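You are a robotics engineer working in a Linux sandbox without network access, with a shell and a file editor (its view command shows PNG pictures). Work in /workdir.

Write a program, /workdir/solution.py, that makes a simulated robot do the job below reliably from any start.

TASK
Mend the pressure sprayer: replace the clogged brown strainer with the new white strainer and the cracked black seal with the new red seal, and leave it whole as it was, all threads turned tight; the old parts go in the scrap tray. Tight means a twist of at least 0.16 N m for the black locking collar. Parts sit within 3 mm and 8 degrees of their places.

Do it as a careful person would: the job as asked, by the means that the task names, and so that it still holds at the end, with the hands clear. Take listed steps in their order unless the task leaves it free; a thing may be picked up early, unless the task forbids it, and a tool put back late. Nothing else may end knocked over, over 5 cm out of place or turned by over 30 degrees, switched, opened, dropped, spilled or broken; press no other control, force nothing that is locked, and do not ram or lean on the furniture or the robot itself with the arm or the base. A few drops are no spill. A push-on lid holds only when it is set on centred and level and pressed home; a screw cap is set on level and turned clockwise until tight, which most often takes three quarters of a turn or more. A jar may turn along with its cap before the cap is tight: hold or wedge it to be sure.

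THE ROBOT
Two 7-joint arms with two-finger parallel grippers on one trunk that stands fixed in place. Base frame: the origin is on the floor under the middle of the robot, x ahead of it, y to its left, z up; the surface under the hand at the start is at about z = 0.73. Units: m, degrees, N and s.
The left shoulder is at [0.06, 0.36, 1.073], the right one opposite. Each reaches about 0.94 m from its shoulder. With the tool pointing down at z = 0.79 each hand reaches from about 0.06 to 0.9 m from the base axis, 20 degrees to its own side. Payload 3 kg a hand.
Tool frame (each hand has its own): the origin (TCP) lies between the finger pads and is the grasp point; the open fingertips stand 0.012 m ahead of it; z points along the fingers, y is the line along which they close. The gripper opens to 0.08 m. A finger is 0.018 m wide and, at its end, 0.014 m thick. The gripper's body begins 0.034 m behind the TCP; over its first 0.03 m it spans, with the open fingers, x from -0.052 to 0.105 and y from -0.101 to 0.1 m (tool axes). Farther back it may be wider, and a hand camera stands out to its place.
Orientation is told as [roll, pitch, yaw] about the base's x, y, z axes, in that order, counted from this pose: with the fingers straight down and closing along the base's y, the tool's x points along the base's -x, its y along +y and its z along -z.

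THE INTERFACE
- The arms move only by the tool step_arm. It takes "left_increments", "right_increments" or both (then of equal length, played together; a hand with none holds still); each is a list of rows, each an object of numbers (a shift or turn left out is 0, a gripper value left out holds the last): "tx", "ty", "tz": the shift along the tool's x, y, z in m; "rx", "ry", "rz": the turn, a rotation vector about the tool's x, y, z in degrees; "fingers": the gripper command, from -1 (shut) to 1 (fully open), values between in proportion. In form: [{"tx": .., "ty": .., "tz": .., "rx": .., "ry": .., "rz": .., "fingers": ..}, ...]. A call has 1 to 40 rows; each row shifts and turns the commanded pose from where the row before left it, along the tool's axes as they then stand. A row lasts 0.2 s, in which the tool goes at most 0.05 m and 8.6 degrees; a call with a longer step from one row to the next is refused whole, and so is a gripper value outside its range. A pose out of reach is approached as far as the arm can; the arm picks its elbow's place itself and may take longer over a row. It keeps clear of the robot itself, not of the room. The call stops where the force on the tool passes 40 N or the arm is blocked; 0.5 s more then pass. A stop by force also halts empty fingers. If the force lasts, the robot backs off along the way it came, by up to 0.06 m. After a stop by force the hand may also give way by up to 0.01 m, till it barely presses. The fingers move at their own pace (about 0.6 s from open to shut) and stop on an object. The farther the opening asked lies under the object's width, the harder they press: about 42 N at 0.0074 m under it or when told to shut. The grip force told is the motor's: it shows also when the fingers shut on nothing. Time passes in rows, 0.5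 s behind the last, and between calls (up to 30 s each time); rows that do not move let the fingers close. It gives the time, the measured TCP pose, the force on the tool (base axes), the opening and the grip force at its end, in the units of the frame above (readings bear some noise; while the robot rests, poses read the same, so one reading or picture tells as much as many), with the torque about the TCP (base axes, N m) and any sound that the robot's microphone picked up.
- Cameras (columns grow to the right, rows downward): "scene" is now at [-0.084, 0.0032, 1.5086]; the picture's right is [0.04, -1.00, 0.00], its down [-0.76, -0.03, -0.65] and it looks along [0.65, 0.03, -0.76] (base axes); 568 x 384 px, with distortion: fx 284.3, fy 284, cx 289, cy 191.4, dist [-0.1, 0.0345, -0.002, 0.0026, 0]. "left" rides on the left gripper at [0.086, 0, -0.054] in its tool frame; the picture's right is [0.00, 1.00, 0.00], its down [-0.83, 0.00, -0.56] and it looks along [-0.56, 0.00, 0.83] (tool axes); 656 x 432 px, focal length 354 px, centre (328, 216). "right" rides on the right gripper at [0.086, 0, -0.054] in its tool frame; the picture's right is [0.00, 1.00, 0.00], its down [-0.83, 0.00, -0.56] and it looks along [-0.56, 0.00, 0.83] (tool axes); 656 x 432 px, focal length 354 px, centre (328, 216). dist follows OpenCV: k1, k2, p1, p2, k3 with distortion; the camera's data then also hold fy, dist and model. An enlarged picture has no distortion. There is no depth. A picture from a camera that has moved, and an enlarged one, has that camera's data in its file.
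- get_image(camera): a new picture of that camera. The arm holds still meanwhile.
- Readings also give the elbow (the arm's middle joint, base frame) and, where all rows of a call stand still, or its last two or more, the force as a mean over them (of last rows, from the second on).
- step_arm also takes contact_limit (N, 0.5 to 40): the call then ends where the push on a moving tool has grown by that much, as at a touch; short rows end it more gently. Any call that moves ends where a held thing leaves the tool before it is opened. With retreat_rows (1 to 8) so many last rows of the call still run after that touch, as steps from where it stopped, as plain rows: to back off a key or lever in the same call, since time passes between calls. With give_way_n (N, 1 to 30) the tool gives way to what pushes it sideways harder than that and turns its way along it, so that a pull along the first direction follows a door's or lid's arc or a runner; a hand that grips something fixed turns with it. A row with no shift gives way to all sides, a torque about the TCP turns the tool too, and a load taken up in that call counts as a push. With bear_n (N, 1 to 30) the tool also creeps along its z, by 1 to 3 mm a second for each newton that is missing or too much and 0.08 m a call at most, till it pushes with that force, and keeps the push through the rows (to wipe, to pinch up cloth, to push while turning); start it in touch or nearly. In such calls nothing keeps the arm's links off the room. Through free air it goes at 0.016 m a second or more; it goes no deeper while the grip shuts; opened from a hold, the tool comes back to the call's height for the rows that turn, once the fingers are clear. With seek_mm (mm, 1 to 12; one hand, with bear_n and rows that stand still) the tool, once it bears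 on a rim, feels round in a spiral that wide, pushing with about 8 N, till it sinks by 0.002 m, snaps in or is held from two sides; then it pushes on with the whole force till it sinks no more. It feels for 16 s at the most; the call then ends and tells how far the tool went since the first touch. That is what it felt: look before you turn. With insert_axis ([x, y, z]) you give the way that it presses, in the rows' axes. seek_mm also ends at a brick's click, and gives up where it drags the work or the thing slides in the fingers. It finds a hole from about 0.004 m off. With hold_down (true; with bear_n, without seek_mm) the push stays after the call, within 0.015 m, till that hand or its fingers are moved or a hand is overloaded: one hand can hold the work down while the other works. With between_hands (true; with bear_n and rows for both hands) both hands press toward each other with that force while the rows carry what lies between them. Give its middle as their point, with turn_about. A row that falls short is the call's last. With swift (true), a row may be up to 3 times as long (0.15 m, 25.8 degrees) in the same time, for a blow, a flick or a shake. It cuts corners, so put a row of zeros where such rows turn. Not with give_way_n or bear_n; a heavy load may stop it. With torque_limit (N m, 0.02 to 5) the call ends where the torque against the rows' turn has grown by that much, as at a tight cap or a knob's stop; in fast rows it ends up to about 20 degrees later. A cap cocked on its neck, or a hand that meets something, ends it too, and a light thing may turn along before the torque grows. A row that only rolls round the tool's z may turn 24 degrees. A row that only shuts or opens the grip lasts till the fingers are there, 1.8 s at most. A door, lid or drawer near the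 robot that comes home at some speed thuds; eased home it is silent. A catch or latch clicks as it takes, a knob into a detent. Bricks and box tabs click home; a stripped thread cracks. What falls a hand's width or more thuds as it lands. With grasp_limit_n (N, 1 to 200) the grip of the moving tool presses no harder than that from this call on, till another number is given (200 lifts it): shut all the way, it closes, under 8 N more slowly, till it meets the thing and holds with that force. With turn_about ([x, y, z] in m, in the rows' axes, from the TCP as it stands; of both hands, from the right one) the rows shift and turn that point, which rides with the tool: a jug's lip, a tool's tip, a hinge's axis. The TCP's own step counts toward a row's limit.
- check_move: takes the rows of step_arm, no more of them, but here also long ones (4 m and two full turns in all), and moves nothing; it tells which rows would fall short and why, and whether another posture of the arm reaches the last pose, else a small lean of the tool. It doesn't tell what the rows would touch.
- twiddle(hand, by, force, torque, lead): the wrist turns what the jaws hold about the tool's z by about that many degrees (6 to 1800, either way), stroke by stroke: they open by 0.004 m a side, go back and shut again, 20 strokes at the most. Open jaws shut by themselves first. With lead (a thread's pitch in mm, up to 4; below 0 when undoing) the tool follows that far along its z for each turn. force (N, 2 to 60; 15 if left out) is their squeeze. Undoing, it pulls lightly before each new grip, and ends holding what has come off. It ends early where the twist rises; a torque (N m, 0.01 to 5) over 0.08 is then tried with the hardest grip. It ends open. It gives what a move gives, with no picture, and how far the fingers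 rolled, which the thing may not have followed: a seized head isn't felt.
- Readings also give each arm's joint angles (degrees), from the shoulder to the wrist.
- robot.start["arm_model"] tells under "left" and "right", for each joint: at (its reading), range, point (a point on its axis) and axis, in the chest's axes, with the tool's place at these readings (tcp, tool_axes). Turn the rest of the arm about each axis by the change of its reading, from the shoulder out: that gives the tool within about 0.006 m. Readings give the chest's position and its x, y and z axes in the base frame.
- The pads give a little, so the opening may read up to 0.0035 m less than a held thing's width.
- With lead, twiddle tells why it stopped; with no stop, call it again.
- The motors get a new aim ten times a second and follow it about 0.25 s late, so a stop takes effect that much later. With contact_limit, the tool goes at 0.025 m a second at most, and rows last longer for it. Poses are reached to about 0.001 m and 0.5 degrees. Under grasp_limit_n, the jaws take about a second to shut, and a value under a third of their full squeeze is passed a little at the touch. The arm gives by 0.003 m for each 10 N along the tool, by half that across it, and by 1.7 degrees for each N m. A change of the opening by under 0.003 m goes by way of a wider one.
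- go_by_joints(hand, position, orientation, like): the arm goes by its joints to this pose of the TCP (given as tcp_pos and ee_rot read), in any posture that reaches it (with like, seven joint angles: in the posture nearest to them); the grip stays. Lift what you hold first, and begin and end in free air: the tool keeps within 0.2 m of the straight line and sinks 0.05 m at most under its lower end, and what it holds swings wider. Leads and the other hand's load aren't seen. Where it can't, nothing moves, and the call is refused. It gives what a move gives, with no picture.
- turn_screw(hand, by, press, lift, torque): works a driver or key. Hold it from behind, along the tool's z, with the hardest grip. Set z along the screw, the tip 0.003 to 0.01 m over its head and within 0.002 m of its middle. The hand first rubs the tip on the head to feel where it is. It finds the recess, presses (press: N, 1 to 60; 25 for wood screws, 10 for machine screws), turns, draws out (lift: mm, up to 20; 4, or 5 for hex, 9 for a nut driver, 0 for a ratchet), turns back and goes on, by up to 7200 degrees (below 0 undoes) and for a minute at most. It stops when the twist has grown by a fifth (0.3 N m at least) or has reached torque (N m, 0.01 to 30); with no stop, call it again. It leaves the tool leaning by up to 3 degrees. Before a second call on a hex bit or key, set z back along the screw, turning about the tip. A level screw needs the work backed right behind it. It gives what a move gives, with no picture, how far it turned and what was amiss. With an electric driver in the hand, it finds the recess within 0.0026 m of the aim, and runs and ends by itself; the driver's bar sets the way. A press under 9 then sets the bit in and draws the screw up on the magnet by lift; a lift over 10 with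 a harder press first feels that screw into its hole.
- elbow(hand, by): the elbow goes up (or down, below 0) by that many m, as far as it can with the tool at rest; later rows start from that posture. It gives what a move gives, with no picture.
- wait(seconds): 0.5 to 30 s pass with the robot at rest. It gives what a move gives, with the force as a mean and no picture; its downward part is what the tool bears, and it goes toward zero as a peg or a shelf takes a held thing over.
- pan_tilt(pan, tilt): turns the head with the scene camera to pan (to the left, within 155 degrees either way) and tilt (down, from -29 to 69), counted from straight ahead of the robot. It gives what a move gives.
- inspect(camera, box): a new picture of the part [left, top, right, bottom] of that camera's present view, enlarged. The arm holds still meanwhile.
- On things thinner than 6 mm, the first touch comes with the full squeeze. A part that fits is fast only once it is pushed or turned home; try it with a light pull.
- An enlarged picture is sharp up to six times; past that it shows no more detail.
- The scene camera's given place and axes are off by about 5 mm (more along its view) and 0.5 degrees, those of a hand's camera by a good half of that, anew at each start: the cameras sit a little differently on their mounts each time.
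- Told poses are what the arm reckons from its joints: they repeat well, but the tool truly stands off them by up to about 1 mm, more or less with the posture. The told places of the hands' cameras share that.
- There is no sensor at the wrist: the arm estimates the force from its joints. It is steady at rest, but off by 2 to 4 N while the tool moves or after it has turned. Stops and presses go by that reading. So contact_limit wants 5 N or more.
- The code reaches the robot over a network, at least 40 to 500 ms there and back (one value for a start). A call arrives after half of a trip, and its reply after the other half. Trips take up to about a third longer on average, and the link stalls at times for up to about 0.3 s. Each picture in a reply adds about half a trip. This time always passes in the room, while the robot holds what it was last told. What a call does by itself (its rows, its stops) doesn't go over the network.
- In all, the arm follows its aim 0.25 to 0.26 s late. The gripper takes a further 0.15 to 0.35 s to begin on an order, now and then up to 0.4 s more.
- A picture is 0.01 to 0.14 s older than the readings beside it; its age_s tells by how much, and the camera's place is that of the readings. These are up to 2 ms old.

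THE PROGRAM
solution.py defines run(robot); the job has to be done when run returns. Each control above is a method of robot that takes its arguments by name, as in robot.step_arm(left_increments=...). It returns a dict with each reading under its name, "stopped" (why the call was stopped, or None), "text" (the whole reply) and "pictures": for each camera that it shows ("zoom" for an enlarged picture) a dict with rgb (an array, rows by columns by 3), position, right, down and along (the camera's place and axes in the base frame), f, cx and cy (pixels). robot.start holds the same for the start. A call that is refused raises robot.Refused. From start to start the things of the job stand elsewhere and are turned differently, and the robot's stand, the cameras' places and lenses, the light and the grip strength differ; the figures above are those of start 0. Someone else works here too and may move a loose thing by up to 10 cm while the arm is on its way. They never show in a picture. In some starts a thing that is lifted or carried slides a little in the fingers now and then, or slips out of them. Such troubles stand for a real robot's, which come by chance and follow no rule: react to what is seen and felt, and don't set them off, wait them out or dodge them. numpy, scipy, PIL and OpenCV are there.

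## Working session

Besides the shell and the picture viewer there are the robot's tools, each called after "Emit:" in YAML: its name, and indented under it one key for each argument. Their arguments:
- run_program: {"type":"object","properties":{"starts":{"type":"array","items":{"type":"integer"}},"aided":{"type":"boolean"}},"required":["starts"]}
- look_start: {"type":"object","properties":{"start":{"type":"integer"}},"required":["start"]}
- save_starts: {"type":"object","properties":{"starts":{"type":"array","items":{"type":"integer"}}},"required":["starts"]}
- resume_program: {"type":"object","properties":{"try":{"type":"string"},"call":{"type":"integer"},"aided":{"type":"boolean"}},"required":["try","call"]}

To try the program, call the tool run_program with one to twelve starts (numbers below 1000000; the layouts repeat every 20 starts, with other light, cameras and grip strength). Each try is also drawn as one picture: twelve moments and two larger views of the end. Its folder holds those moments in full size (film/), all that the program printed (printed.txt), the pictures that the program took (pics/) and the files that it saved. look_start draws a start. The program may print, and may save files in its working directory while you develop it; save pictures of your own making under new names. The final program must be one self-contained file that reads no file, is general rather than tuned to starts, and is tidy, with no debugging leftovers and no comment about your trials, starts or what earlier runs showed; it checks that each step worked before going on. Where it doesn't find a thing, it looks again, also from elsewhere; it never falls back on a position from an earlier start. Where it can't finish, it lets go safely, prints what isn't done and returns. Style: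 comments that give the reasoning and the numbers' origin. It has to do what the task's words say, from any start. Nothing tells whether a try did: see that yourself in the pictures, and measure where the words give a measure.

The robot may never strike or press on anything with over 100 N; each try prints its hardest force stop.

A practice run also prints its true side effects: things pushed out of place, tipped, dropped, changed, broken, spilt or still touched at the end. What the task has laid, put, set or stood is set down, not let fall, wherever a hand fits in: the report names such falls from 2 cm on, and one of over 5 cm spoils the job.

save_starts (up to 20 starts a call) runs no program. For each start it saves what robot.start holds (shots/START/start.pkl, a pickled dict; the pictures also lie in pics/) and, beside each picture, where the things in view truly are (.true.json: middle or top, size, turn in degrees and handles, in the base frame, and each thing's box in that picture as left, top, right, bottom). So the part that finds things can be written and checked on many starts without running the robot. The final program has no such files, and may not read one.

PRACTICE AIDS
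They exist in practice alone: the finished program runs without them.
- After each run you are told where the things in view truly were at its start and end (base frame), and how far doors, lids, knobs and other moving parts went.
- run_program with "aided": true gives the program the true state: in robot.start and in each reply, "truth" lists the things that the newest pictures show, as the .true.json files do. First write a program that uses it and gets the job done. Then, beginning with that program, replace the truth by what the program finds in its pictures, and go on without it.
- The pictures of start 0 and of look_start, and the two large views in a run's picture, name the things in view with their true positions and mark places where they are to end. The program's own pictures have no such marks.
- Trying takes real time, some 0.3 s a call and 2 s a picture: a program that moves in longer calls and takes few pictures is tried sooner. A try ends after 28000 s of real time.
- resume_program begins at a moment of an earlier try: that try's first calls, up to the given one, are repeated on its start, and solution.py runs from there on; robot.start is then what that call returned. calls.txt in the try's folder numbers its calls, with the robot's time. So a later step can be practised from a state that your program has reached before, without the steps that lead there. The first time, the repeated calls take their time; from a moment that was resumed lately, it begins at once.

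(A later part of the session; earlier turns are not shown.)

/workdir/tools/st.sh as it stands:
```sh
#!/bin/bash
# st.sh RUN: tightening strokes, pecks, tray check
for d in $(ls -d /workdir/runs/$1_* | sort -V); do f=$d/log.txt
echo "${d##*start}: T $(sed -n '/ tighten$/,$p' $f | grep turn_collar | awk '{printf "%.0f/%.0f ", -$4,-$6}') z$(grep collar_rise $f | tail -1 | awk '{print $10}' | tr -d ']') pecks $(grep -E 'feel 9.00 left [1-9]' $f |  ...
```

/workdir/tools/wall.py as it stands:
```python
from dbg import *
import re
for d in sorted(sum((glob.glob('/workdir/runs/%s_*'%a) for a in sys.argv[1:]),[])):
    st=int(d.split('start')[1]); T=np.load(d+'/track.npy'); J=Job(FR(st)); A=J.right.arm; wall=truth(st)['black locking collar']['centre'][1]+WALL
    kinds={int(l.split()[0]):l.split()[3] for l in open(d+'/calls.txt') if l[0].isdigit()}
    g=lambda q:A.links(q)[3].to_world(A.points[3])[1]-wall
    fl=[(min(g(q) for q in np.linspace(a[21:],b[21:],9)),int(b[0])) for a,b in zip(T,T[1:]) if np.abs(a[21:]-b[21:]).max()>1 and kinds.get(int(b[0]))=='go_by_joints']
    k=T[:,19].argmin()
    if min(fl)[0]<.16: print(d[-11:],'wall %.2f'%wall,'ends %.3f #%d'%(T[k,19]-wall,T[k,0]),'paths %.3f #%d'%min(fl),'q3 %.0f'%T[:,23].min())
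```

Emit:
run_program:
  starts: [57,55,67,60,61,62,63,64,65,66,68,69]
  aided: true

```text
start 57: the program ran to its end; ended at 641 s after 427 calls; force stops 0; side effects: none; picture: runs/023_start57/film.png
truly, at the start (base frame, m): new white strainer middle [0.432, -0.052, 0.78], turned 88.0 degrees; new red seal middle [0.537, -0.139, 0.744], turned 90.0 degrees; yellow-handled air pump middle [0.405, 0.14, 0.917], turned -90.0 degrees; black locking collar middle [0.405, 0.14, 0.922], turned -90.0 degrees; scrap tray top [0.333, -0.065, 0.742], turned -90.0 degrees; flip lid of the solution bottle middle [0.744, -0.289, 0.893], turned to -0.0 degrees (shut 0.0, open 150.0); teal cap middle [0.744, -0.289, 0.883], turned 160.0 degrees; purple spray button middle [0.639, -0.273, 0.837], slid to -0.0 (shut 0.0, open 0.005); purple spray head middle [0.639, -0.273, 0.805], turned -30.0 degrees; pink spray head middle [0.582, -0.282, 0.805], turned -140.0 degrees; white spray head middle [0.512, -0.255, 0.807], turned 70.0 degrees; solution bottle middle [0.744, -0.289, 0.808], turned 160.0 degrees; purple-topped spray bottle middle [0.639, -0.273, 0.776], turned -30.0 degrees; pink-topped spray bottle middle [0.582, -0.282, 0.776], turned -140.0 degrees; dip tube of the purple head middle [0.635, -0.274, 0.756], turned to -0.1 degrees (shut -32.0, open 32.0); white-topped spray bottle middle [0.512, -0.255, 0.777], turned 70.0 degrees
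truly, at the end (base frame, m): new red seal middle [0.405, 0.14, 0.926], turned 98.0 degrees; yellow-handled air pump middle [0.405, 0.14, 0.917], turned -14.0 degrees; black locking collar middle [0.405, 0.14, 0.922], turned 2.0 degrees; clogged brown strainer middle [0.312, -0.017, 0.784], turned -163.0 degrees; cracked black seal middle [0.333, -0.066, 0.748], turned -73.0 degrees; scrap tray top [0.333, -0.065, 0.742], turned -90.0 degrees; white spray button middle [0.512, -0.255, 0.839], slid to -0.0 (shut 0.0, open 0.005); white spray head middle [0.512, -0.255, 0.807], turned 70.0 degrees; blue spray button middle [0.52, 0.55, 0.837], slid to -0.0 (shut 0.0, open 0.005); pink spray button middle [0.582, -0.282, 0.837], slid to -0.0 (shut 0.0, open 0.005); pressure sprayer tank middle [0.405, 0.147, 0.826], turned -89.0 degrees; blue spray head middle [0.52, 0.55, 0.805], turned 0.0 degrees; pink spray head middle [0.582, -0.282, 0.805], turned -140.0 degrees
truly, parts that move: flip lid of the solution bottle turns from 0 (shut) to 150 (open) degrees: -0 at the start, -0 to -0 on the way, -0 at the end; purple spray button slides from 0 (shut) to 5 (open) mm: -0 at the start, -0 to -0 on the way, -0 at the end; dip tube of the purple head turns from -32 (shut) to 32 (open) degrees: -0.1 at the start, -0.1 to -0.1 on the way, -0.1 at the end; blue spray button slides from 0 (shut) to 5 (open) mm: -0 at the start, -0 to -0 on the way, -0 at the end; white spray button slides from 0 (shut) to 5 (open) mm: -0 at the start, -0 to -0 on the way, -0 at the end; pink spray button slides from 0 (shut) to 5 (open) mm: -0 at the start, -0 to -0 on the way, -0 at the end; green spray button slides from 0 (shut) to 5 (open) mm: -0 at the start, -0 to -0 on the way, -0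 at the end; dip tube of the white head turns from -32 (shut) to 32 (open) degrees: -0.1 at the start, -0.1 to -0.1 on the way, -0.1 at the end
The sprayer is mended and the old parts are in the scrap tray.

start 55: the program ran to its end; ended at 698 s after 446 calls; force stops 0; side effects: none; picture: runs/023_start55/film.png
truly, at the start (base frame, m): new white strainer middle [0.644, -0.266, 0.751], turned 5.0 degrees; new red seal middle [0.736, 0.023, 0.744], turned 157.0 degrees; yellow-handled air pump middle [0.605, 0.09, 0.917], turned -90.0 degrees; black locking collar middle [0.605, 0.09, 0.922], turned -90.0 degrees; scrap tray top [0.533, -0.115, 0.742], turned -90.0 degrees; white spray button middle [0.713, -0.305, 0.839], slid to -0.0 (shut 0.0, open 0.005); white spray head middle [0.713, -0.305, 0.807], turned 70.0 degrees; pink spray button middle [0.782, -0.331, 0.837], slid to -0.0 (shut 0.0, open 0.005); pressure sprayer tank middle [0.605, 0.097, 0.826], turned -90.0 degrees; pink spray head middle [0.782, -0.331, 0.805], turned -140.0 degrees; purple spray button middle [0.839, -0.323, 0.837], slid to -0.0 (shut 0.0, open 0.005); purple spray head middle [0.839, -0.323, 0.805], turned -30.0 degrees; white-topped spray bottle middle [0.713, -0.305, 0.777], turned 70.0 degrees; dip tube of the white head middle [0.712, -0.301, 0.756], turned to -0.1 degrees (shut -32.0, open 32.0); flip lid of the solution bottle middle [0.944, -0.338, 0.893], turned to -0.0 degrees (shut 0.0, open 150.0); teal cap middle [0.944, -0.339, 0.883], turned 160.0 degrees
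truly, at the end (base frame, m): new white strainer middle [0.605, 0.09, 0.881], turned -66.0 degrees; new red seal middle [0.605, 0.09, 0.926], turned 104.0 degrees; yellow-handled air pump middle [0.606, 0.09, 0.917], turned -22.0 degrees; black locking collar middle [0.605, 0.09, 0.922], turned 0.0 degrees; clogged brown strainer middle [0.513, -0.066, 0.784], turned -146.0 degrees; cracked black seal middle [0.532, -0.116, 0.748], turned -89.0 degrees; scrap tray top [0.533, -0.115, 0.742], turned -90.0 degrees
truly, parts that move: white spray button slides from 0 (shut) to 5 (open) mm: -0 at the start, -0 to -0 on the way, -0 at the end; pink spray button slides from 0 (shut) to 5 (open) mm: -0 at the start, -0 to -0 on the way, -0 at the end; purple spray button slides from 0 (shut) to 5 (open) mm: -0 at the start, -0 to -0 on the way, -0 at the end; dip tube of the white head turns from -32 (shut) to 32 (open) degrees: -0.1 at the start, -0.1 to -0.1 on the way, -0.1 at the end; flip lid of the solution bottle turns from 0 (shut) to 150 (open) degrees: -0 at the start, -0 to -0 on the way, -0 at the end; blue spray button slides from 0 (shut) to 5 (open) mm: -0 at the start, -0 to -0 on the way, -0 at the end; green spray button slides from 0 (shut) to 5 (open) mm: -0 at the start, -0 to -0 on the way, -0 at the end; dip tube of the pink head turns from -32 (shut) to 32 (open) degrees: -0.1 at the start, -0.1 to -0.1 on the way, -0.1 at the end
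The sprayer is mended and the old parts are in the scrap tray.

start 67: the program ran to its end; ended at 820 s after 441 calls; force stops 0; side effects: none; picture: runs/023_start67/film.png
truly, at the start (base frame, m): new white strainer middle [0.707, -0.218, 0.751], turned -145.0 degrees; new red seal middle [0.604, -0.132, 0.744], turned 47.0 degrees; yellow-handled air pump middle [0.555, 0.14, 0.917], turned -90.0 degrees; black locking collar middle [0.555, 0.14, 0.922], turned -90.0 degrees; scrap tray top [0.483, -0.065, 0.742], turned -90.0 degrees; white spray button middle [0.662, -0.255, 0.839], slid to -0.0 (shut 0.0, open 0.005); white spray head middle [0.662, -0.255, 0.807], turned 69.0 degrees; pressure sprayer tank middle [0.555, 0.147, 0.826], turned -90.0 degrees; pink spray button middle [0.734, -0.286, 0.837], slid to -0.0 (shut 0.0, open 0.005); pink spray head middle [0.734, -0.286, 0.805], turned -144.0 degrees; purple spray button middle [0.789, -0.273, 0.837], slid to -0.0 (shut 0.0, open 0.005); white-topped spray bottle middle [0.662, -0.255, 0.777], turned 69.0 degrees; dip tube of the white head middle [0.662, -0.251, 0.756], turned to -0.1 degrees (shut -32.0, open 32.0); purple spray head middle [0.789, -0.273, 0.805], turned -30.0 degrees; sprayer repair board middle [0.545, 0.14, 0.756], turned -90.0 degrees; pink-topped spray bottle middle [0.734, -0.286, 0.776], turned -144.0 degrees
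truly, at the end (base frame, m): new red seal middle [0.555, 0.14, 0.926], turned 97.0 degrees; yellow-handled air pump middle [0.555, 0.139, 0.917], turned -20.0 degrees; black locking collar middle [0.555, 0.139, 0.922], turned -12.0 degrees; clogged brown strainer middle [0.464, -0.017, 0.784], turned -149.0 degrees; cracked black seal middle [0.483, -0.066, 0.748], turned -89.0 degrees; scrap tray top [0.483, -0.065, 0.742], turned -90.0 degrees
truly, parts that move: white spray button slides from 0 (shut) to 5 (open) mm: -0 at the start, -0 to -0 on the way, -0 at the end; pink spray button slides from 0 (shut) to 5 (open) mm: -0 at the start, -0 to -0 on the way, -0 at the end; purple spray button slides from 0 (shut) to 5 (open) mm: -0 at the start, -0 to -0 on the way, -0 at the end; dip tube of the white head turns from -32 (shut) to 32 (open) degrees: -0.1 at the start, -0.1 to -0.1 on the way, -0.1 at the end; flip lid of the solution bottle turns from 0 (shut) to 150 (open) degrees: -0 at the start, -0 to -0 on the way, -0 at the end; blue spray button slides from 0 (shut) to 5 (open) mm: -0 at the start, -0 to -0 on the way, -0 at the end; green spray button slides from 0 (shut) to 5 (open) mm: -0 at the start, -0 to -0 on the way, -0 at the end; dip tube of the pink head turns from -32 (shut) to 32 (open) degrees: -0 at the start, -0 to -0 on the way, -0 at the end
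The sprayer is mended and the old parts are in the scrap tray.

start 60: the program ran to its end; ended at 596 s after 425 calls; force stops 0; side effects: none; picture: runs/023_start60/film.png
truly, at the start (base frame, m): new white strainer middle [0.665, -0.042, 0.78], turned 158.0 degrees; new red seal middle [0.627, -0.21, 0.744], turned -49.0 degrees; yellow-handled air pump middle [0.555, 0.09, 0.917], turned -90.0 degrees; black locking collar middle [0.555, 0.09, 0.922], turned -90.0 degrees; scrap tray top [0.483, -0.115, 0.742], turned -90.0 degrees; white spray button middle [0.662, -0.305, 0.839], slid to -0.0 (shut 0.0, open 0.005); pressure sprayer tank middle [0.555, 0.097, 0.826], turned -90.0 degrees; white spray head middle [0.662, -0.305, 0.807], turned 70.0 degrees; pink spray button middle [0.732, -0.332, 0.837], slid to -0.0 (shut 0.0, open 0.005); pink spray head middle [0.732, -0.332, 0.805], turned -140.0 degrees; white-topped spray bottle middle [0.662, -0.305, 0.777], turned 70.0 degrees; dip tube of the white head middle [0.662, -0.301, 0.756], turned to -0.1 degrees (shut -32.0, open 32.0); purple spray button middle [0.789, -0.323, 0.837], slid to -0.0 (shut 0.0, open 0.005); scrap tray middle [0.483, -0.115, 0.753], turned -90.0 degrees; sprayer repair board middle [0.545, 0.09, 0.756], turned -90.0 degrees; purple spray head middle [0.789, -0.323, 0.805], turned -30.0 degrees
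truly, at the end (base frame, m): new white strainer middle [0.555, 0.09, 0.881], turned 92.0 degrees; new red seal middle [0.555, 0.09, 0.926], turned -82.0 degrees; yellow-handled air pump middle [0.555, 0.09, 0.917], turned -18.0 degrees; black locking collar middle [0.555, 0.09, 0.922], turned 3.0 degrees; clogged brown strainer middle [0.463, -0.074, 0.784], turned -149.0 degrees; cracked black seal middle [0.482, -0.126, 0.748], turned -88.0 degrees; scrap tray top [0.483, -0.115, 0.742], turned -90.0 degrees
truly, parts that move: white spray button slides from 0 (shut) to 5 (open) mm: -0 at the start, -0 to -0 on the way, -0 at the end; pink spray button slides from 0 (shut) to 5 (open) mm: -0 at the start, -0 to -0 on the way, -0 at the end; dip tube of the white head turns from -32 (shut) to 32 (open) degrees: -0.1 at the start, -0.1 to -0.1 on the way, -0.1 at the end; purple spray button slides from 0 (shut) to 5 (open) mm: -0 at the start, -0 to -0 on the way, -0 at the end; blue spray button slides from 0 (shut) to 5 (open) mm: -0 at the start, -0 to -0 on the way, -0 at the end; green spray button slides from 0 (shut) to 5 (open) mm: -0 at the start, -0 to -0 on the way, -0 at the end; flip lid of the solution bottle turns from 0 (shut) to 150 (open) degrees: -0 at the start, -0 to -0 on the way, -0 at the end; dip tube of the pink head turns from -32 (shut) to 32 (open) degrees: -0.1 at the start, -0.1 to -0.1 on the way, -0.1 at the end
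The sprayer is mended and the old parts are in the scrap tray.

start 61: the program ran to its end; ended at 576 s after 422 calls; force stops 0; side effects: none; picture: runs/023_start61/film.png
truly, at the start (base frame, m): new white strainer middle [0.547, 0.069, 0.78], turned -125.0 degrees; new red seal middle [0.53, -0.194, 0.744], turned -56.0 degrees; yellow-handled air pump middle [0.455, 0.09, 0.917], turned -90.0 degrees; black locking collar middle [0.455, 0.09, 0.922], turned -90.0 degrees; scrap tray top [0.383, -0.115, 0.742], turned -90.0 degrees; white spray button middle [0.562, -0.305, 0.839], slid to -0.0 (shut 0.0, open 0.005); white spray head middle [0.562, -0.305, 0.807], turned 70.0 degrees; pink spray button middle [0.632, -0.332, 0.837], slid to -0.0 (shut 0.0, open 0.005); blue spray button middle [0.57, 0.5, 0.837], slid to -0.0 (shut 0.0, open 0.005); pink spray head middle [0.632, -0.332, 0.805], turned -140.0 degrees; purple spray button middle [0.689, -0.323, 0.837], slid to -0.0 (shut 0.0, open 0.005); green spray button middle [0.68, 0.52, 0.839], slid to -0.0 (shut 0.0, open 0.005); blue spray head middle [0.57, 0.5, 0.805], turned 0.0 degrees; purple spray head middle [0.689, -0.323, 0.805], turned -30.0 degrees; green spray head middle [0.68, 0.52, 0.807], turned -120.0 degrees; flip lid of the solution bottle middle [0.794, -0.339, 0.893], turned to -0.0 degrees (shut 0.0, open 150.0)
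truly, at the end (base frame, m): new white strainer middle [0.455, 0.09, 0.881], turned 17.0 degrees; yellow-handled air pump middle [0.456, 0.09, 0.917], turned -31.0 degrees; black locking collar middle [0.455, 0.09, 0.922], turned -26.0 degrees; clogged brown strainer middle [0.404, -0.075, 0.784], turned -150.0 degrees; cracked black seal middle [0.384, -0.125, 0.748], turned 152.0 degrees; scrap tray top [0.383, -0.115, 0.742], turned -90.0 degrees; white spray button middle [0.562, -0.305, 0.839], slid to -0.0 (shut 0.0, open 0.005); white spray head middle [0.562, -0.305, 0.807], turned 70.0 degrees; blue spray button middle [0.57, 0.5, 0.837], slid to -0.0 (shut 0.0, open 0.005); blue spray head middle [0.57, 0.5, 0.805], turned 0.0 degrees; white suction hose middle [0.378, 0.465, 0.734]; pink spray button middle [0.632, -0.332, 0.837], slid to -0.0 (shut 0.0, open 0.005)
truly, parts that move: white spray button slides from 0 (shut) to 5 (open) mm: -0 at the start, -0 to -0 on the way, -0 at the end; pink spray button slides from 0 (shut) to 5 (open) mm: -0 at the start, -0 to -0 on the way, -0 at the end; blue spray button slides from 0 (shut) to 5 (open) mm: -0 at the start, -0 to -0 on the way, -0 at the end; purple spray button slides from 0 (shut) to 5 (open) mm: -0 at the start, -0 to -0 on the way, -0 at the end; green spray button slides from 0 (shut) to 5 (open) mm: -0 at the start, -0 to -0 on the way, -0 at the end; flip lid of the solution bottle turns from 0 (shut) to 150 (open) degrees: -0 at the start, -0 to -0 on the way, -0 at the end; dip tube of the white head turns from -32 (shut) to 32 (open) degrees: -0.1 at the start, -0.1 to -0.1 on the way, -0.1 at the end; dip tube of the pink head turns from -32 (shut) to 32 (open) degrees: -0.1 at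 the start, -0.1 to -0.1 on the way, -0.1 at the end
Setback: the pump slipped out of the fingers.
Setback: the left hand was held up on its way.
The sprayer is mended and the old parts are in the scrap tray.

start 62: the program ran to its end; ended at 666 s after 428 calls; force stops 0; side effects: none; picture: runs/023_start62/film.png
truly, at the start (base frame, m): new white strainer middle [0.558, -0.068, 0.78], turned 122.0 degrees; new red seal middle [0.578, -0.187, 0.738], turned -105.0 degrees; yellow-handled air pump middle [0.455, 0.14, 0.917], turned -90.0 degrees; black locking collar middle [0.455, 0.14, 0.922], turned -90.0 degrees; scrap tray top [0.383, -0.065, 0.742], turned -90.0 degrees; white spray button middle [0.562, -0.255, 0.839], slid to -0.0 (shut 0.0, open 0.005); white spray head middle [0.562, -0.255, 0.807], turned 70.0 degrees; pink spray button middle [0.632, -0.282, 0.837], slid to -0.0 (shut 0.0, open 0.005); purple spray button middle [0.689, -0.273, 0.837], slid to -0.0 (shut 0.0, open 0.005); pink spray head middle [0.632, -0.282, 0.805], turned -140.0 degrees; flip lid of the solution bottle middle [0.794, -0.289, 0.893], turned to -0.0 degrees (shut 0.0, open 150.0); purple spray head middle [0.689, -0.273, 0.805], turned -30.0 degrees; teal cap middle [0.794, -0.289, 0.883], turned 160.0 degrees; white-topped spray bottle middle [0.562, -0.255, 0.777], turned 70.0 degrees; dip tube of the white head middle [0.562, -0.251, 0.756], turned to -0.1 degrees (shut -32.0, open 32.0); pink-topped spray bottle middle [0.632, -0.282, 0.776], turned -140.0 degrees
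truly, at the end (base frame, m): new white strainer middle [0.455, 0.139, 0.881], turned 111.0 degrees; new red seal middle [0.455, 0.14, 0.926], turned -174.0 degrees; yellow-handled air pump middle [0.455, 0.139, 0.917], turned -8.0 degrees; black locking collar middle [0.455, 0.14, 0.922], turned -20.0 degrees; clogged brown strainer middle [0.362, -0.027, 0.784], turned -148.0 degrees; cracked black seal middle [0.385, -0.076, 0.748], turned 152.0 degrees; scrap tray top [0.383, -0.065, 0.742], turned -90.0 degrees; white spray button middle [0.562, -0.255, 0.839], slid to -0.0 (shut 0.0, open 0.005); white spray head middle [0.562, -0.255, 0.807], turned 70.0 degrees; pressure sprayer tank middle [0.455, 0.147, 0.826], turned -90.0 degrees; blue spray button middle [0.57, 0.55, 0.837], slid to -0.0 (shut 0.0, open 0.005)
truly, parts that move: white spray button slides from 0 (shut) to 5 (open) mm: -0 at the start, -0 to -0 on the way, -0 at the end; pink spray button slides from 0 (shut) to 5 (open) mm: -0 at the start, -0 to -0 on the way, -0 at the end; purple spray button slides from 0 (shut) to 5 (open) mm: -0 at the start, -0 to -0 on the way, -0 at the end; flip lid of the solution bottle turns from 0 (shut) to 150 (open) degrees: -0 at the start, -0 to -0 on the way, -0 at the end; dip tube of the white head turns from -32 (shut) to 32 (open) degrees: -0.1 at the start, -0.1 to -0.1 on the way, -0.1 at the end; blue spray button slides from 0 (shut) to 5 (open) mm: -0 at the start, -0 to -0 on the way, -0 at the end; green spray button slides from 0 (shut) to 5 (open) mm: -0 at the start, -0 to -0 on the way, -0 at the end; dip tube of the pink head turns from -32 (shut) to 32 (open) degrees: -0.1 at the start, -0.1 to -0.1 on the way, -0.1 at the end
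The sprayer is mended and the old parts are in the scrap tray.

start 63: the program ran to its end; ended at 645 s after 427 calls; force stops 0; side effects: none; picture: runs/023_start63/film.png
truly, at the start (base frame, m): new white strainer middle [0.548, -0.106, 0.78], turned -74.0 degrees; new red seal middle [0.643, -0.042, 0.744], turned 76.0 degrees; yellow-handled air pump middle [0.505, 0.14, 0.917], turned -90.0 degrees; black locking collar middle [0.505, 0.14, 0.922], turned -90.0 degrees; scrap tray top [0.433, -0.065, 0.742], turned -90.0 degrees; white spray button middle [0.612, -0.255, 0.839], slid to -0.0 (shut 0.0, open 0.005); white spray head middle [0.612, -0.255, 0.807], turned 70.0 degrees; pink spray button middle [0.682, -0.282, 0.837], slid to -0.0 (shut 0.0, open 0.005); pink spray head middle [0.682, -0.282, 0.805], turned -140.0 degrees; purple spray button middle [0.739, -0.273, 0.837], slid to -0.0 (shut 0.0, open 0.005); pressure sprayer tank middle [0.505, 0.147, 0.826], turned -90.0 degrees; purple spray head middle [0.739, -0.273, 0.805], turned -30.0 degrees; white-topped spray bottle middle [0.612, -0.255, 0.777], turned 70.0 degrees; flip lid of the solution bottle middle [0.844, -0.289, 0.893], turned to -0.0 degrees (shut 0.0, open 150.0); teal cap middle [0.844, -0.289, 0.883], turned 160.0 degrees; dip tube of the white head middle [0.612, -0.251, 0.756], turned to -0.1 degrees (shut -32.0, open 32.0)
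truly, at the end (base frame, m): new white strainer middle [0.506, 0.14, 0.881], turned -106.0 degrees; new red seal middle [0.506, 0.14, 0.926], turned 99.0 degrees; yellow-handled air pump middle [0.505, 0.14, 0.917], turned -11.0 degrees; black locking collar middle [0.505, 0.14, 0.922], turned 5.0 degrees; clogged brown strainer middle [0.413, -0.016, 0.784], turned -147.0 degrees; cracked black seal middle [0.432, -0.066, 0.748], turned -87.0 degrees; scrap tray top [0.433, -0.065, 0.742], turned -90.0 degrees; white spray button middle [0.612, -0.255, 0.839], slid to -0.0 (shut 0.0, open 0.005)
truly, parts that move: white spray button slides from 0 (shut) to 5 (open) mm: -0 at the start, -0 to -0 on the way, -0 at the end; pink spray button slides from 0 (shut) to 5 (open) mm: -0 at the start, -0 to -0 on the way, -0 at the end; purple spray button slides from 0 (shut) to 5 (open) mm: -0 at the start, -0 to -0 on the way, -0 at the end; flip lid of the solution bottle turns from 0 (shut) to 150 (open) degrees: -0 at the start, -0 to -0 on the way, -0 at the end; dip tube of the white head turns from -32 (shut) to 32 (open) degrees: -0.1 at the start, -0.1 to -0.1 on the way, -0.1 at the end; blue spray button slides from 0 (shut) to 5 (open) mm: -0 at the start, -0 to -0 on the way, -0 at the end; green spray button slides from 0 (shut) to 5 (open) mm: -0 at the start, -0 to -0 on the way, -0 at the end; dip tube of the pink head turns from -32 (shut) to 32 (open) degrees: -0.1 at the start, -0.1 to -0.1 on the way, -0.1 at the end
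The sprayer is mended and the old parts are in the scrap tray.

start 64: the program ran to its end; ended at 925 s after 513 calls; force stops 0; side effects: none; picture: runs/023_start64/film.png
truly, at the start (base frame, m): new white strainer middle [0.605, 0.015, 0.78], turned -43.0 degrees; new red seal middle [0.559, -0.075, 0.744], turned -45.0 degrees; yellow-handled air pump middle [0.505, 0.14, 0.917], turned -90.0 degrees; black locking collar middle [0.505, 0.14, 0.922], turned -90.0 degrees; scrap tray top [0.433, -0.065, 0.742], turned -90.0 degrees; pressure sprayer tank middle [0.505, 0.147, 0.826], turned -90.0 degrees; white spray button middle [0.612, -0.255, 0.839], slid to -0.0 (shut 0.0, open 0.005); pink spray button middle [0.682, -0.282, 0.837], slid to -0.0 (shut 0.0, open 0.005); white spray head middle [0.612, -0.255, 0.807], turned 70.0 degrees; flip lid of the solution bottle middle [0.844, -0.289, 0.893], turned to -0.0 degrees (shut 0.0, open 150.0); purple spray button middle [0.739, -0.273, 0.837], slid to -0.0 (shut 0.0, open 0.005); teal cap middle [0.844, -0.289, 0.883], turned 160.0 degrees; pink spray head middle [0.682, -0.282, 0.805], turned -140.0 degrees; purple spray head middle [0.739, -0.273, 0.805], turned -30.0 degrees; sprayer repair board middle [0.495, 0.14, 0.756], turned -90.0 degrees; white-topped spray bottle middle [0.612, -0.255, 0.777], turned 70.0 degrees
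truly, at the end (base frame, m): new white strainer middle [0.504, 0.14, 0.881], turned 115.0 degrees; new red seal middle [0.504, 0.14, 0.926], turned 4.0 degrees; yellow-handled air pump middle [0.504, 0.14, 0.917], turned -19.0 degrees; black locking collar middle [0.505, 0.14, 0.922], turned -15.0 degrees; clogged brown strainer middle [0.413, -0.017, 0.784], turned -148.0 degrees; cracked black seal middle [0.433, -0.065, 0.748], turned -88.0 degrees; scrap tray top [0.433, -0.065, 0.742], turned -90.0 degrees; white spray button middle [0.612, -0.255, 0.839], slid to -0.0 (shut 0.0, open 0.005)
truly, parts that move: white spray button slides from 0 (shut) to 5 (open) mm: -0 at the start, -0 to -0 on the way, -0 at the end; pink spray button slides from 0 (shut) to 5 (open) mm: -0 at the start, -0 to -0 on the way, -0 at the end; flip lid of the solution bottle turns from 0 (shut) to 150 (open) degrees: -0 at the start, -0 to -0 on the way, -0 at the end; purple spray button slides from 0 (shut) to 5 (open) mm: -0 at the start, -0 to -0 on the way, -0 at the end; blue spray button slides from 0 (shut) to 5 (open) mm: -0 at the start, -0 to -0 on the way, -0 at the end; green spray button slides from 0 (shut) to 5 (open) mm: -0 at the start, -0 to -0 on the way, -0 at the end; dip tube of the white head turns from -32 (shut) to 32 (open) degrees: -0.1 at the start, -0.1 to -0.1 on the way, -0.1 at the end; dip tube of the purple head turns from -32 (shut) to 32 (open) degrees: -0.1 at the start, -0.1 to -0.1 on the way, -0.1 at the end
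Setback: the new seal is no longer where it was.
Setback: the collar slipped out of the fingers.
The sprayer is mended and the old parts are in the scrap tray.

start 65: the program ran to its end; ended at 778 s after 493 calls; force stops 0; side effects: none; picture: runs/023_start65/film.png
truly, at the start (base frame, m): new white strainer middle [0.511, -0.173, 0.78], turned -143.0 degrees; new red seal middle [0.587, -0.031, 0.744], turned 75.0 degrees; yellow-handled air pump middle [0.455, 0.04, 0.917], turned -90.0 degrees; black locking collar middle [0.455, 0.04, 0.922], turned -90.0 degrees; scrap tray top [0.383, -0.165, 0.742], turned -90.0 degrees; white spray button middle [0.562, -0.355, 0.839], slid to -0.0 (shut 0.0, open 0.005); white spray head middle [0.562, -0.355, 0.807], turned 70.0 degrees; pressure sprayer tank middle [0.455, 0.047, 0.826], turned -90.0 degrees; pink spray button middle [0.632, -0.382, 0.837], slid to -0.0 (shut 0.0, open 0.005); pink spray head middle [0.632, -0.382, 0.805], turned -140.0 degrees; purple spray button middle [0.689, -0.373, 0.837], slid to -0.0 (shut 0.0, open 0.005); purple spray head middle [0.689, -0.373, 0.805], turned -30.0 degrees; white-topped spray bottle middle [0.562, -0.355, 0.777], turned 70.0 degrees; flip lid of the solution bottle middle [0.794, -0.389, 0.893], turned to -0.0 degrees (shut 0.0, open 150.0); dip tube of the white head middle [0.562, -0.351, 0.756], turned to -0.1 degrees (shut -32.0, open 32.0); teal cap middle [0.794, -0.389, 0.883], turned 160.0 degrees
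truly, at the end (base frame, m): new white strainer middle [0.455, 0.039, 0.881], turned -164.0 degrees; new red seal middle [0.455, 0.039, 0.926], turned 105.0 degrees; yellow-handled air pump middle [0.454, 0.039, 0.917], turned -25.0 degrees; black locking collar middle [0.455, 0.04, 0.922], turned -2.0 degrees; clogged brown strainer middle [0.364, -0.115, 0.784], turned -148.0 degrees; cracked black seal middle [0.383, -0.164, 0.748], turned -73.0 degrees; scrap tray top [0.383, -0.165, 0.742], turned -90.0 degrees; white spray button middle [0.562, -0.355, 0.839], slid to -0.0 (shut 0.0, open 0.005); white spray head middle [0.562, -0.355, 0.807], turned 70.0 degrees; blue spray head middle [0.57, 0.45, 0.805], turned 0.0 degrees; white suction hose middle [0.378, 0.415, 0.734]; pink spray button middle [0.632, -0.382, 0.837], slid to -0.0 (shut 0.0, open 0.005); white suction hose middle [0.378, 0.493, 0.734]
truly, parts that move: white spray button slides from 0 (shut) to 5 (open) mm: -0 at the start, -0 to -0 on the way, -0 at the end; pink spray button slides from 0 (shut) to 5 (open) mm: -0 at the start, -0 to -0 on the way, -0 at the end; purple spray button slides from 0 (shut) to 5 (open) mm: -0 at the start, -0 to -0 on the way, -0 at the end; flip lid of the solution bottle turns from 0 (shut) to 150 (open) degrees: -0 at the start, -0 to -0 on the way, -0 at the end; dip tube of the white head turns from -32 (shut) to 32 (open) degrees: -0.1 at the start, -0.1 to -0.1 on the way, -0.1 at the end; blue spray button slides from 0 (shut) to 5 (open) mm: -0 at the start, -0 to -0 on the way, -0 at the end; green spray button slides from 0 (shut) to 5 (open) mm: -0 at the start, -0 to -0 on the way, -0 at the end; dip tube of the pink head turns from -32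 (shut) to 32 (open) degrees: -0.1 at the start, -0.1 to -0.1 on the way, -0.1 at the end
Setback: the new seal slipped out of the fingers.
The sprayer is mended and the old parts are in the scrap tray.

start 66: the program ran to its end; ended at 786 s after 485 calls; force stops 0; side effects: none; picture: runs/023_start66/film.png
truly, at the start (base frame, m): new white strainer middle [0.742, -0.137, 0.78], turned -13.0 degrees; new red seal middle [0.643, -0.169, 0.744], turned -141.0 degrees; yellow-handled air pump middle [0.605, 0.14, 0.917], turned -90.0 degrees; black locking collar middle [0.605, 0.14, 0.922], turned -90.0 degrees; scrap tray top [0.533, -0.065, 0.742], turned -90.0 degrees; pressure sprayer tank middle [0.605, 0.147, 0.826], turned -90.0 degrees; white spray button middle [0.712, -0.255, 0.839], slid to -0.0 (shut 0.0, open 0.005); white spray head middle [0.712, -0.255, 0.807], turned 70.0 degrees; scrap tray middle [0.533, -0.065, 0.753], turned -90.0 degrees; pink spray button middle [0.782, -0.282, 0.837], slid to -0.0 (shut 0.0, open 0.005); white-topped spray bottle middle [0.712, -0.255, 0.777], turned 70.0 degrees; sprayer repair board middle [0.595, 0.14, 0.756], turned -90.0 degrees; pink spray head middle [0.782, -0.282, 0.805], turned -140.0 degrees; dip tube of the white head middle [0.712, -0.251, 0.756], turned to -0.1 degrees (shut -32.0, open 32.0); purple spray button middle [0.839, -0.273, 0.837], slid to -0.0 (shut 0.0, open 0.005); white suction hose middle [0.528, 0.515, 0.734]
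truly, at the end (base frame, m): new white strainer middle [0.605, 0.14, 0.881], turned -16.0 degrees; new red seal middle [0.605, 0.139, 0.926], turned -89.0 degrees; yellow-handled air pump middle [0.605, 0.139, 0.917], turned -9.0 degrees; black locking collar middle [0.605, 0.139, 0.922], turned 8.0 degrees; clogged brown strainer middle [0.514, -0.017, 0.784], turned -142.0 degrees; cracked black seal middle [0.533, -0.065, 0.748], turned -88.0 degrees; scrap tray top [0.533, -0.065, 0.742], turned -90.0 degrees
truly, parts that move: white spray button slides from 0 (shut) to 5 (open) mm: -0 at the start, -0 to -0 on the way, -0 at the end; pink spray button slides from 0 (shut) to 5 (open) mm: -0 at the start, -0 to -0 on the way, -0 at the end; dip tube of the white head turns from -32 (shut) to 32 (open) degrees: -0.1 at the start, -0.1 to -0.1 on the way, -0.1 at the end; purple spray button slides from 0 (shut) to 5 (open) mm: -0 at the start, -0 to -0 on the way, -0 at the end; blue spray button slides from 0 (shut) to 5 (open) mm: -0 at the start, -0 to -0 on the way, -0 at the end; green spray button slides from 0 (shut) to 5 (open) mm: -0 at the start, -0 to -0 on the way, -0 at the end; dip tube of the green head turns from -32 (shut) to 32 (open) degrees: -0.1 at the start, -0.1 to -0.1 on the way, -0.1 at the end; flip lid of the solution bottle turns from 0 (shut) to 150 (open) degrees: -0 at the start, -0 to -0 on the way, -0 at the end
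Setback: the collar slipped out of the fingers.
The sprayer is mended and the old parts are in the scrap tray.

start 68: the program ran to its end; ended at 682 s after 486 calls; force stops 0; side effects: none; picture: runs/023_start68/film.png
truly, at the start (base frame, m): new white strainer middle [0.603, 0.116, 0.78], turned 10.0 degrees; new red seal middle [0.566, -0.079, 0.744], turned -77.0 degrees; yellow-handled air pump middle [0.505, 0.14, 0.917], turned -90.0 degrees; black locking collar middle [0.505, 0.14, 0.922], turned -90.0 degrees; scrap tray top [0.433, -0.065, 0.742], turned -90.0 degrees; pressure sprayer tank middle [0.505, 0.147, 0.826], turned -90.0 degrees; white spray button middle [0.613, -0.255, 0.839], slid to -0.0 (shut 0.0, open 0.005); white spray head middle [0.613, -0.255, 0.807], turned 70.0 degrees; pink spray button middle [0.682, -0.281, 0.837], slid to -0.0 (shut 0.0, open 0.005); blue spray button middle [0.62, 0.55, 0.837], slid to -0.0 (shut 0.0, open 0.005); pink spray head middle [0.682, -0.281, 0.805], turned -140.0 degrees; purple spray button middle [0.739, -0.273, 0.837], slid to -0.0 (shut 0.0, open 0.005); blue spray head middle [0.62, 0.55, 0.805], turned 0.0 degrees; sprayer repair board middle [0.495, 0.14, 0.756], turned -90.0 degrees; purple spray head middle [0.739, -0.273, 0.805], turned -30.0 degrees; white suction hose middle [0.428, 0.515, 0.734]
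truly, at the end (base frame, m): new white strainer middle [0.505, 0.14, 0.881], turned 140.0 degrees; new red seal middle [0.505, 0.14, 0.926], turned -102.0 degrees; yellow-handled air pump middle [0.505, 0.14, 0.917], turned -16.0 degrees; black locking collar middle [0.505, 0.14, 0.922], turned -4.0 degrees; clogged brown strainer middle [0.413, -0.016, 0.784], turned -142.0 degrees; cracked black seal middle [0.432, -0.064, 0.748], turned -89.0 degrees; scrap tray top [0.433, -0.065, 0.742], turned -90.0 degrees; white spray button middle [0.613, -0.255, 0.839], slid to -0.0 (shut 0.0, open 0.005)
truly, parts that move: white spray button slides from 0 (shut) to 5 (open) mm: -0 at the start, -0 to -0 on the way, -0 at the end; pink spray button slides from 0 (shut) to 5 (open) mm: -0 at the start, -0 to -0 on the way, -0 at the end; blue spray button slides from 0 (shut) to 5 (open) mm: -0 at the start, -0 to -0 on the way, -0 at the end; purple spray button slides from 0 (shut) to 5 (open) mm: -0 at the start, -0 to -0 on the way, -0 at the end; flip lid of the solution bottle turns from 0 (shut) to 150 (open) degrees: -0 at the start, -0 to -0 on the way, -0 at the end; dip tube of the white head turns from -32 (shut) to 32 (open) degrees: -0.1 at the start, -0.1 to -0.1 on the way, -0.1 at the end; green spray button slides from 0 (shut) to 5 (open) mm: -0 at the start, -0 to -0 on the way, -0 at the end; dip tube of the purple head turns from -32 (shut) to 32 (open) degrees: -0.1 at the start, -0.1 to -0.1 on the way, -0.1 at the end
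Setback: the collar slipped out of the fingers.
The sprayer is mended and the old parts are in the scrap tray.

start 69: the program ran to its end; ended at 682 s after 424 calls; force stops 0; side effects: none; picture: runs/023_start69/film.png
truly, at the start (base frame, m): new white strainer middle [0.639, 0.065, 0.78], turned -146.0 degrees; new red seal middle [0.545, -0.164, 0.744], turned 38.0 degrees; yellow-handled air pump middle [0.505, 0.14, 0.917], turned -90.0 degrees; black locking collar middle [0.505, 0.14, 0.922], turned -90.0 degrees; scrap tray top [0.433, -0.065, 0.742], turned -90.0 degrees; white spray button middle [0.612, -0.255, 0.839], slid to -0.0 (shut 0.0, open 0.005); white spray head middle [0.612, -0.255, 0.807], turned 70.0 degrees; pink spray button middle [0.682, -0.282, 0.837], slid to -0.0 (shut 0.0, open 0.005); pink spray head middle [0.682, -0.282, 0.805], turned -140.0 degrees; pressure sprayer tank middle [0.505, 0.147, 0.826], turned -90.0 degrees; blue spray button middle [0.62, 0.55, 0.837], slid to -0.0 (shut 0.0, open 0.005); white-topped spray bottle middle [0.612, -0.255, 0.777], turned 70.0 degrees; purple spray button middle [0.739, -0.273, 0.837], slid to -0.0 (shut 0.0, open 0.005); scrap tray middle [0.433, -0.065, 0.753], turned -90.0 degrees; dip tube of the white head middle [0.612, -0.251, 0.756], turned to -0.1 degrees (shut -32.0, open 32.0); purple spray head middle [0.739, -0.273, 0.805], turned -30.0 degrees
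truly, at the end (base frame, m): new white strainer middle [0.504, 0.14, 0.881], turned -96.0 degrees; yellow-handled air pump middle [0.504, 0.14, 0.917], turned -19.0 degrees; black locking collar middle [0.505, 0.139, 0.922], turned -4.0 degrees; clogged brown strainer middle [0.412, -0.016, 0.784], turned -149.0 degrees; cracked black seal middle [0.431, -0.065, 0.748], turned -89.0 degrees; scrap tray top [0.433, -0.065, 0.742], turned -90.0 degrees; white spray button middle [0.612, -0.255, 0.839], slid to -0.0 (shut 0.0, open 0.005)
truly, parts that move: white spray button slides from 0 (shut) to 5 (open) mm: -0 at the start, -0 to -0 on the way, -0 at the end; pink spray button slides from 0 (shut) to 5 (open) mm: -0 at the start, -0 to -0 on the way, -0 at the end; blue spray button slides from 0 (shut) to 5 (open) mm: -0 at the start, -0 to -0 on the way, -0 at the end; purple spray button slides from 0 (shut) to 5 (open) mm: -0 at the start, -0 to -0 on the way, -0 at the end; dip tube of the white head turns from -32 (shut) to 32 (open) degrees: -0.1 at the start, -0.1 to -0.1 on the way, -0.1 at the end; green spray button slides from 0 (shut) to 5 (open) mm: -0 at the start, -0 to -0 on the way, -0 at the end; flip lid of the solution bottle turns from 0 (shut) to 150 (open) degrees: -0 at the start, -0 to -0 on the way, -0 at the end; dip tube of the pink head turns from -32 (shut) to 32 (open) degrees: -0.1 at the start, -0.1 to -0.1 on the way, -0.1 at the end
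The sprayer is mended and the old parts are in the scrap tray.
```

```bash
cd /workdir; rm -rf /tmp/src_023; cp -r src /tmp/src_023; tools/st.sh 023; ./py tools/wall.py 023; for s in 61 64 65 66 68; do echo == $s; grep -B5 -A4 '!!!' runs/023_start$s/log.txt | grep -v 'see_tray\|leaflet' | cut -c1-165; done
```

```text
55: T 270/270 270/270 270/270 45/45 45/45 45/4  z-10.5 pecks 0 tray 0.91 0.89  mouth 0.53 0.66  grip 0.75
57: T 270/270 270/270 270/270 50/50 45/44 45/1  z-10.9 pecks 1 tray 0.93 0.87  mouth 0.70 0.70  grip 0.79
60: T 270/270 270/270 270/270 45/45 45/45 45/4  z-10.8 pecks 0 tray 0.91 0.96  mouth 0.73 0.73  grip 0.79
61: T 270/270 270/270 270/270 55/55 45/44 45/9  z-10.5 pecks 0 tray 0.99 0.92  mouth 0.47 0.62  grip 0.65
62: T 270/270 270/270 270/270 45/45 45/44 45/5  z-10.7 pecks 0 tray 1.00 0.94  mouth 0.35 0.65  grip 0.80
63: T 270/270 270/270 270/270 45/45 45/45 45/5  z-10.8 pecks 1 tray 0.88 0.94  mouth 0.32 0.70  grip 0.80
64: T 270/270 270/270 270/270 51/51 45/44 45/2  z-10.5 pecks 0 tray 0.86 0.90  mouth 0.72 0.72  grip 0.83
65: T 270/269 270/270 270/270 46/46 45/45 45/4  z-10.6 pecks 0 tray 0.84 0.88  mouth 0.32 0.68  grip 0.77
66: T 270/270 270/270 270/270 45/45 45/45 45/5  z-10.9 pecks 0 tray 0.94 0.91  mouth 0.54 0.72  grip 0.82
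67: T 270/270 270/270 270/270 45/45 45/44 45/4  z-10.8 pecks 0 tray 0.91 0.92  mouth 0.76 0.76  grip 0.81
68: T 270/270 270/270 270/270 45/45 45/45 45/14  z-11.0 pecks 0 tray 0.92 0.97  mouth 0.64 0.70  grip 0.83
69: T 270/270 270/270 270/270 45/45 45/44 45/3  z-11.0 pecks 0 tray 0.96 0.92  mouth 0.69 0.69  grip 0.76
023_start57 wall -0.55 ends 0.150 #256 paths 0.151 #256 q3 -6
023_start61 wall -0.60 ends 0.160 #251 paths 0.160 #251 q3 -5
023_start62 wall -0.55 ends 0.145 #257 paths 0.145 #257 q3 -8
023_start63 wall -0.55 ends 0.157 #213 paths 0.157 #213 q3 -6
023_start64 wall -0.55 ends 0.154 #296 paths 0.152 #299 q3 -6
023_start67 wall -0.55 ends 0.179 #270 paths 0.156 #248 q3 -22
023_start69 wall -0.55 ends 0.145 #253 paths 0.145 #253 q3 -7
== 61
#114 155s    feel 30.00 left -0.37 off [-0.2 0.1 -0.4] F [0.9 -0.2 -1.1]
#115 157s    shut left True 30.20
#118 160s    grip r23 pump 0.79 [0.2 0.5 113.2] was [-0.5 0.0 113.5] lean [-0.3 -0.4] err [0.1 -0.4 -0.7] ttilt 0
#118 160s    fit r24 lift_off SEAL 0.58 [-1.1 0.5 5.2] tilt 0.17
#118 160s lower_into left
#119 164s !!! Mishap the pump slipped out of the fingers
#119 164s take_out_pump
#120 165s      > step_arm stopped in row 3 (left hand): the held thing left the tool
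#120 165s !!! Mishap the left hand was held up on its way
#120 165s take_out_pump
#125 171s    rec r25 see_on_tank pump NO 0.28 sc 0.23 tint 0.02 [-5.2 4.8 -67.7] tilt 3.69 err [-76.3 -172.4 107.8] ttilt 0
#125 171s scrap old seal
#125 171s find_tray
== 64
#261 475s    fit r92 look_for SEAL 0.94 [52.3 -215.3 -175.7] tilt 0.97
#270 488s    choose r94 right cost 0.19 clear 10.50 [-0.4 0.9 39.7] [52.5 -215.2 14.4] [23.0 64.0]
#273 498s take right new seal
#275 499s    rec r95 take new seal NO 0.13 sc 0.12 0.09 tint 0.01 [45.2 -206.0 -185.3] tilt 15.32 err [19.8 61.5 -9.3] ttilt 0
#275 499s !!! Mishap the new seal is no longer where it was
#276 501s install new seal
#276 501s pick_up new seal
#276 501s find new seal
#280 508s    rec r98 shown new seal NO 0.06 sc 0.08 0.09 tint 0.03 [50.3 -227.1 -166.0] tilt 159.82 err [23.5 37.5 -1.4] ttilt 0
--
#392 707s    rec r142 take collar OK 0.92 sc 0.74 0.48 tint 0.97 [-50.2 234.0 -176.0] tilt 0.15 err [-1.0 -0.3 0.8] ttilt 0
#394 712s    feel 40.00 left -0.71 off [0.3 0.3 -0.7] F [0.2 -0.5 1.4]
#395 714s    shut left True 56.40
#395 714s    take way [0.0 0.0 1.0]
#396 716s      > step_arm stopped in row 2 (left hand): the held thing left the tool
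#396 716s !!! Mishap the collar slipped out of the fingers
#396 716s install collar
#396 716s pick_up collar
#396 716s find collar
#400 722s    rec r144 shown collar OK 0.96 sc 0.71 0.45 tint 0.83 [-62.7 225.9 -175.0] tilt 12.49 err [-5.0 -2.5 1.4] ttilt 0
== 65
#276 425s    feel 40.00 left -0.48 off [-0.2 -0.1 -0.5] F [0.4 0.3 1.0]
#277 427s    shut right True 44.90
#277 427s    take way [0.0 0.0 1.0]
#278 428s lower_into right
#279 430s      > step_arm stopped in row 7 (right hand): the held thing left the tool
#279 430s !!! Mishap the new seal slipped out of the fingers
#279 430s install new seal
#285 440s    rec r89 see_on_tank new seal NO 0.46 sc 0.37 tint 0.01 [-2.9 3.0 2.2] tilt 2.14 err [-135.8 72.4 177.9] ttilt 0
#285 440s find new seal
#290 449s    rec r90 shown new seal OK 0.76 sc 0.72 0.64 tint 0.99 [132.0 -70.1 -177.1] tilt 0.91 err [-1.1 -0.7 -1.3] ttilt 0
== 66
#349 575s    feel 40.00 left -0.60 off [0.4 -0.4 -0.6] F [-1.4 -0.9 0.8]
#350 576s    shut left True 55.80
#350 576s    take way [0.0 0.0 1.0]
#351 578s lower_into left
#352 579s      > step_arm stopped in row 3 (left hand): the held thing left the tool
#352 579s !!! Mishap the collar slipped out of the fingers
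#352 579s install collar
#357 584s    rec r142 see_on_tank collar NO 0.31 sc 0.20 tint 0.72 [-7.5 -4.3 -5.7] tilt 6.88 err [49.9 -230.5 171.6] ttilt 0
#357 584s find collar
#361 589s    rec r143 shown collar OK 0.97 sc 0.66 0.34 tint 0.91 [-58.9 225.3 -174.9] tilt 5.79 err [-1.8 -0.5 2.4] ttilt 0
== 68
#350 487s    feel 40.00 left 0.31 off [-0.6 0.1 0.3] F [0.1 -0.3 -1.0]
#351 488s    shut left True 56.00
#351 488s    take way [0.0 0.0 1.0]
#352 489s lower_into left
#353 492s      > step_arm stopped in row 9 (left hand): the held thing left the tool
#353 492s !!! Mishap the collar slipped out of the fingers
#353 492s install collar
#358 498s    rec r120 see_on_tank collar NO 0.30 sc 0.12 tint 0.55 [9.5 -5.0 7.5] tilt 10.77 err [59.5 -238.0 184.0] ttilt 0
#358 498s find collar
#362 502s    rec r121 shown collar OK 0.80 sc 0.65 0.34 tint 0.78 [-60.0 234.2 -175.9] tilt 10.01 err [-3.8 0.3 0.6] ttilt 0
```

```bash
cd /workdir && awk 'length>120{print FILENAME":"FNR": "length}' src/*.py | tr '\n' ' '; python3 -m pyflakes dev/core.py 2>&1 | head; python3 -m pycodestyle --version; grep -h 'DROP' runs/022_start53/log.txt runs/022_start48/log.txt
```

```text
src/b_shapes.py:31: 122 src/b_shapes.py:38: 127 src/d_hands.py:110: 122 src/d_hands.py:111: 127 src/d_hands.py:208: 121 src/d_hands.py:240: 123 src/e_bench.py:28: 123 src/e_bench.py:124: 133 src/e_bench.py:191: 124 src/f_job.py:25: 121 src/f_job.py:30: 127 src/f_job.py:35: 124 src/f_job.py:82: 123 src/f_job.py:286: 121 src/f_job.py:629: 128 src/f_job.py:633: 128 src/f_job.py:670: 123 src/f_job.py:761: 121 
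python3.13: No module named pyflakes
#99 142s DROP collar [-5.5 24.0 262.9]
#314 454s DROP pump [74.1 176.1 190.2]
#129 190s DROP pump [73.4 175.2 190.2]
#205 295s DROP old strainer [-69.3 -116.4 198.0]
python3.13: No module named pycodestyle
```

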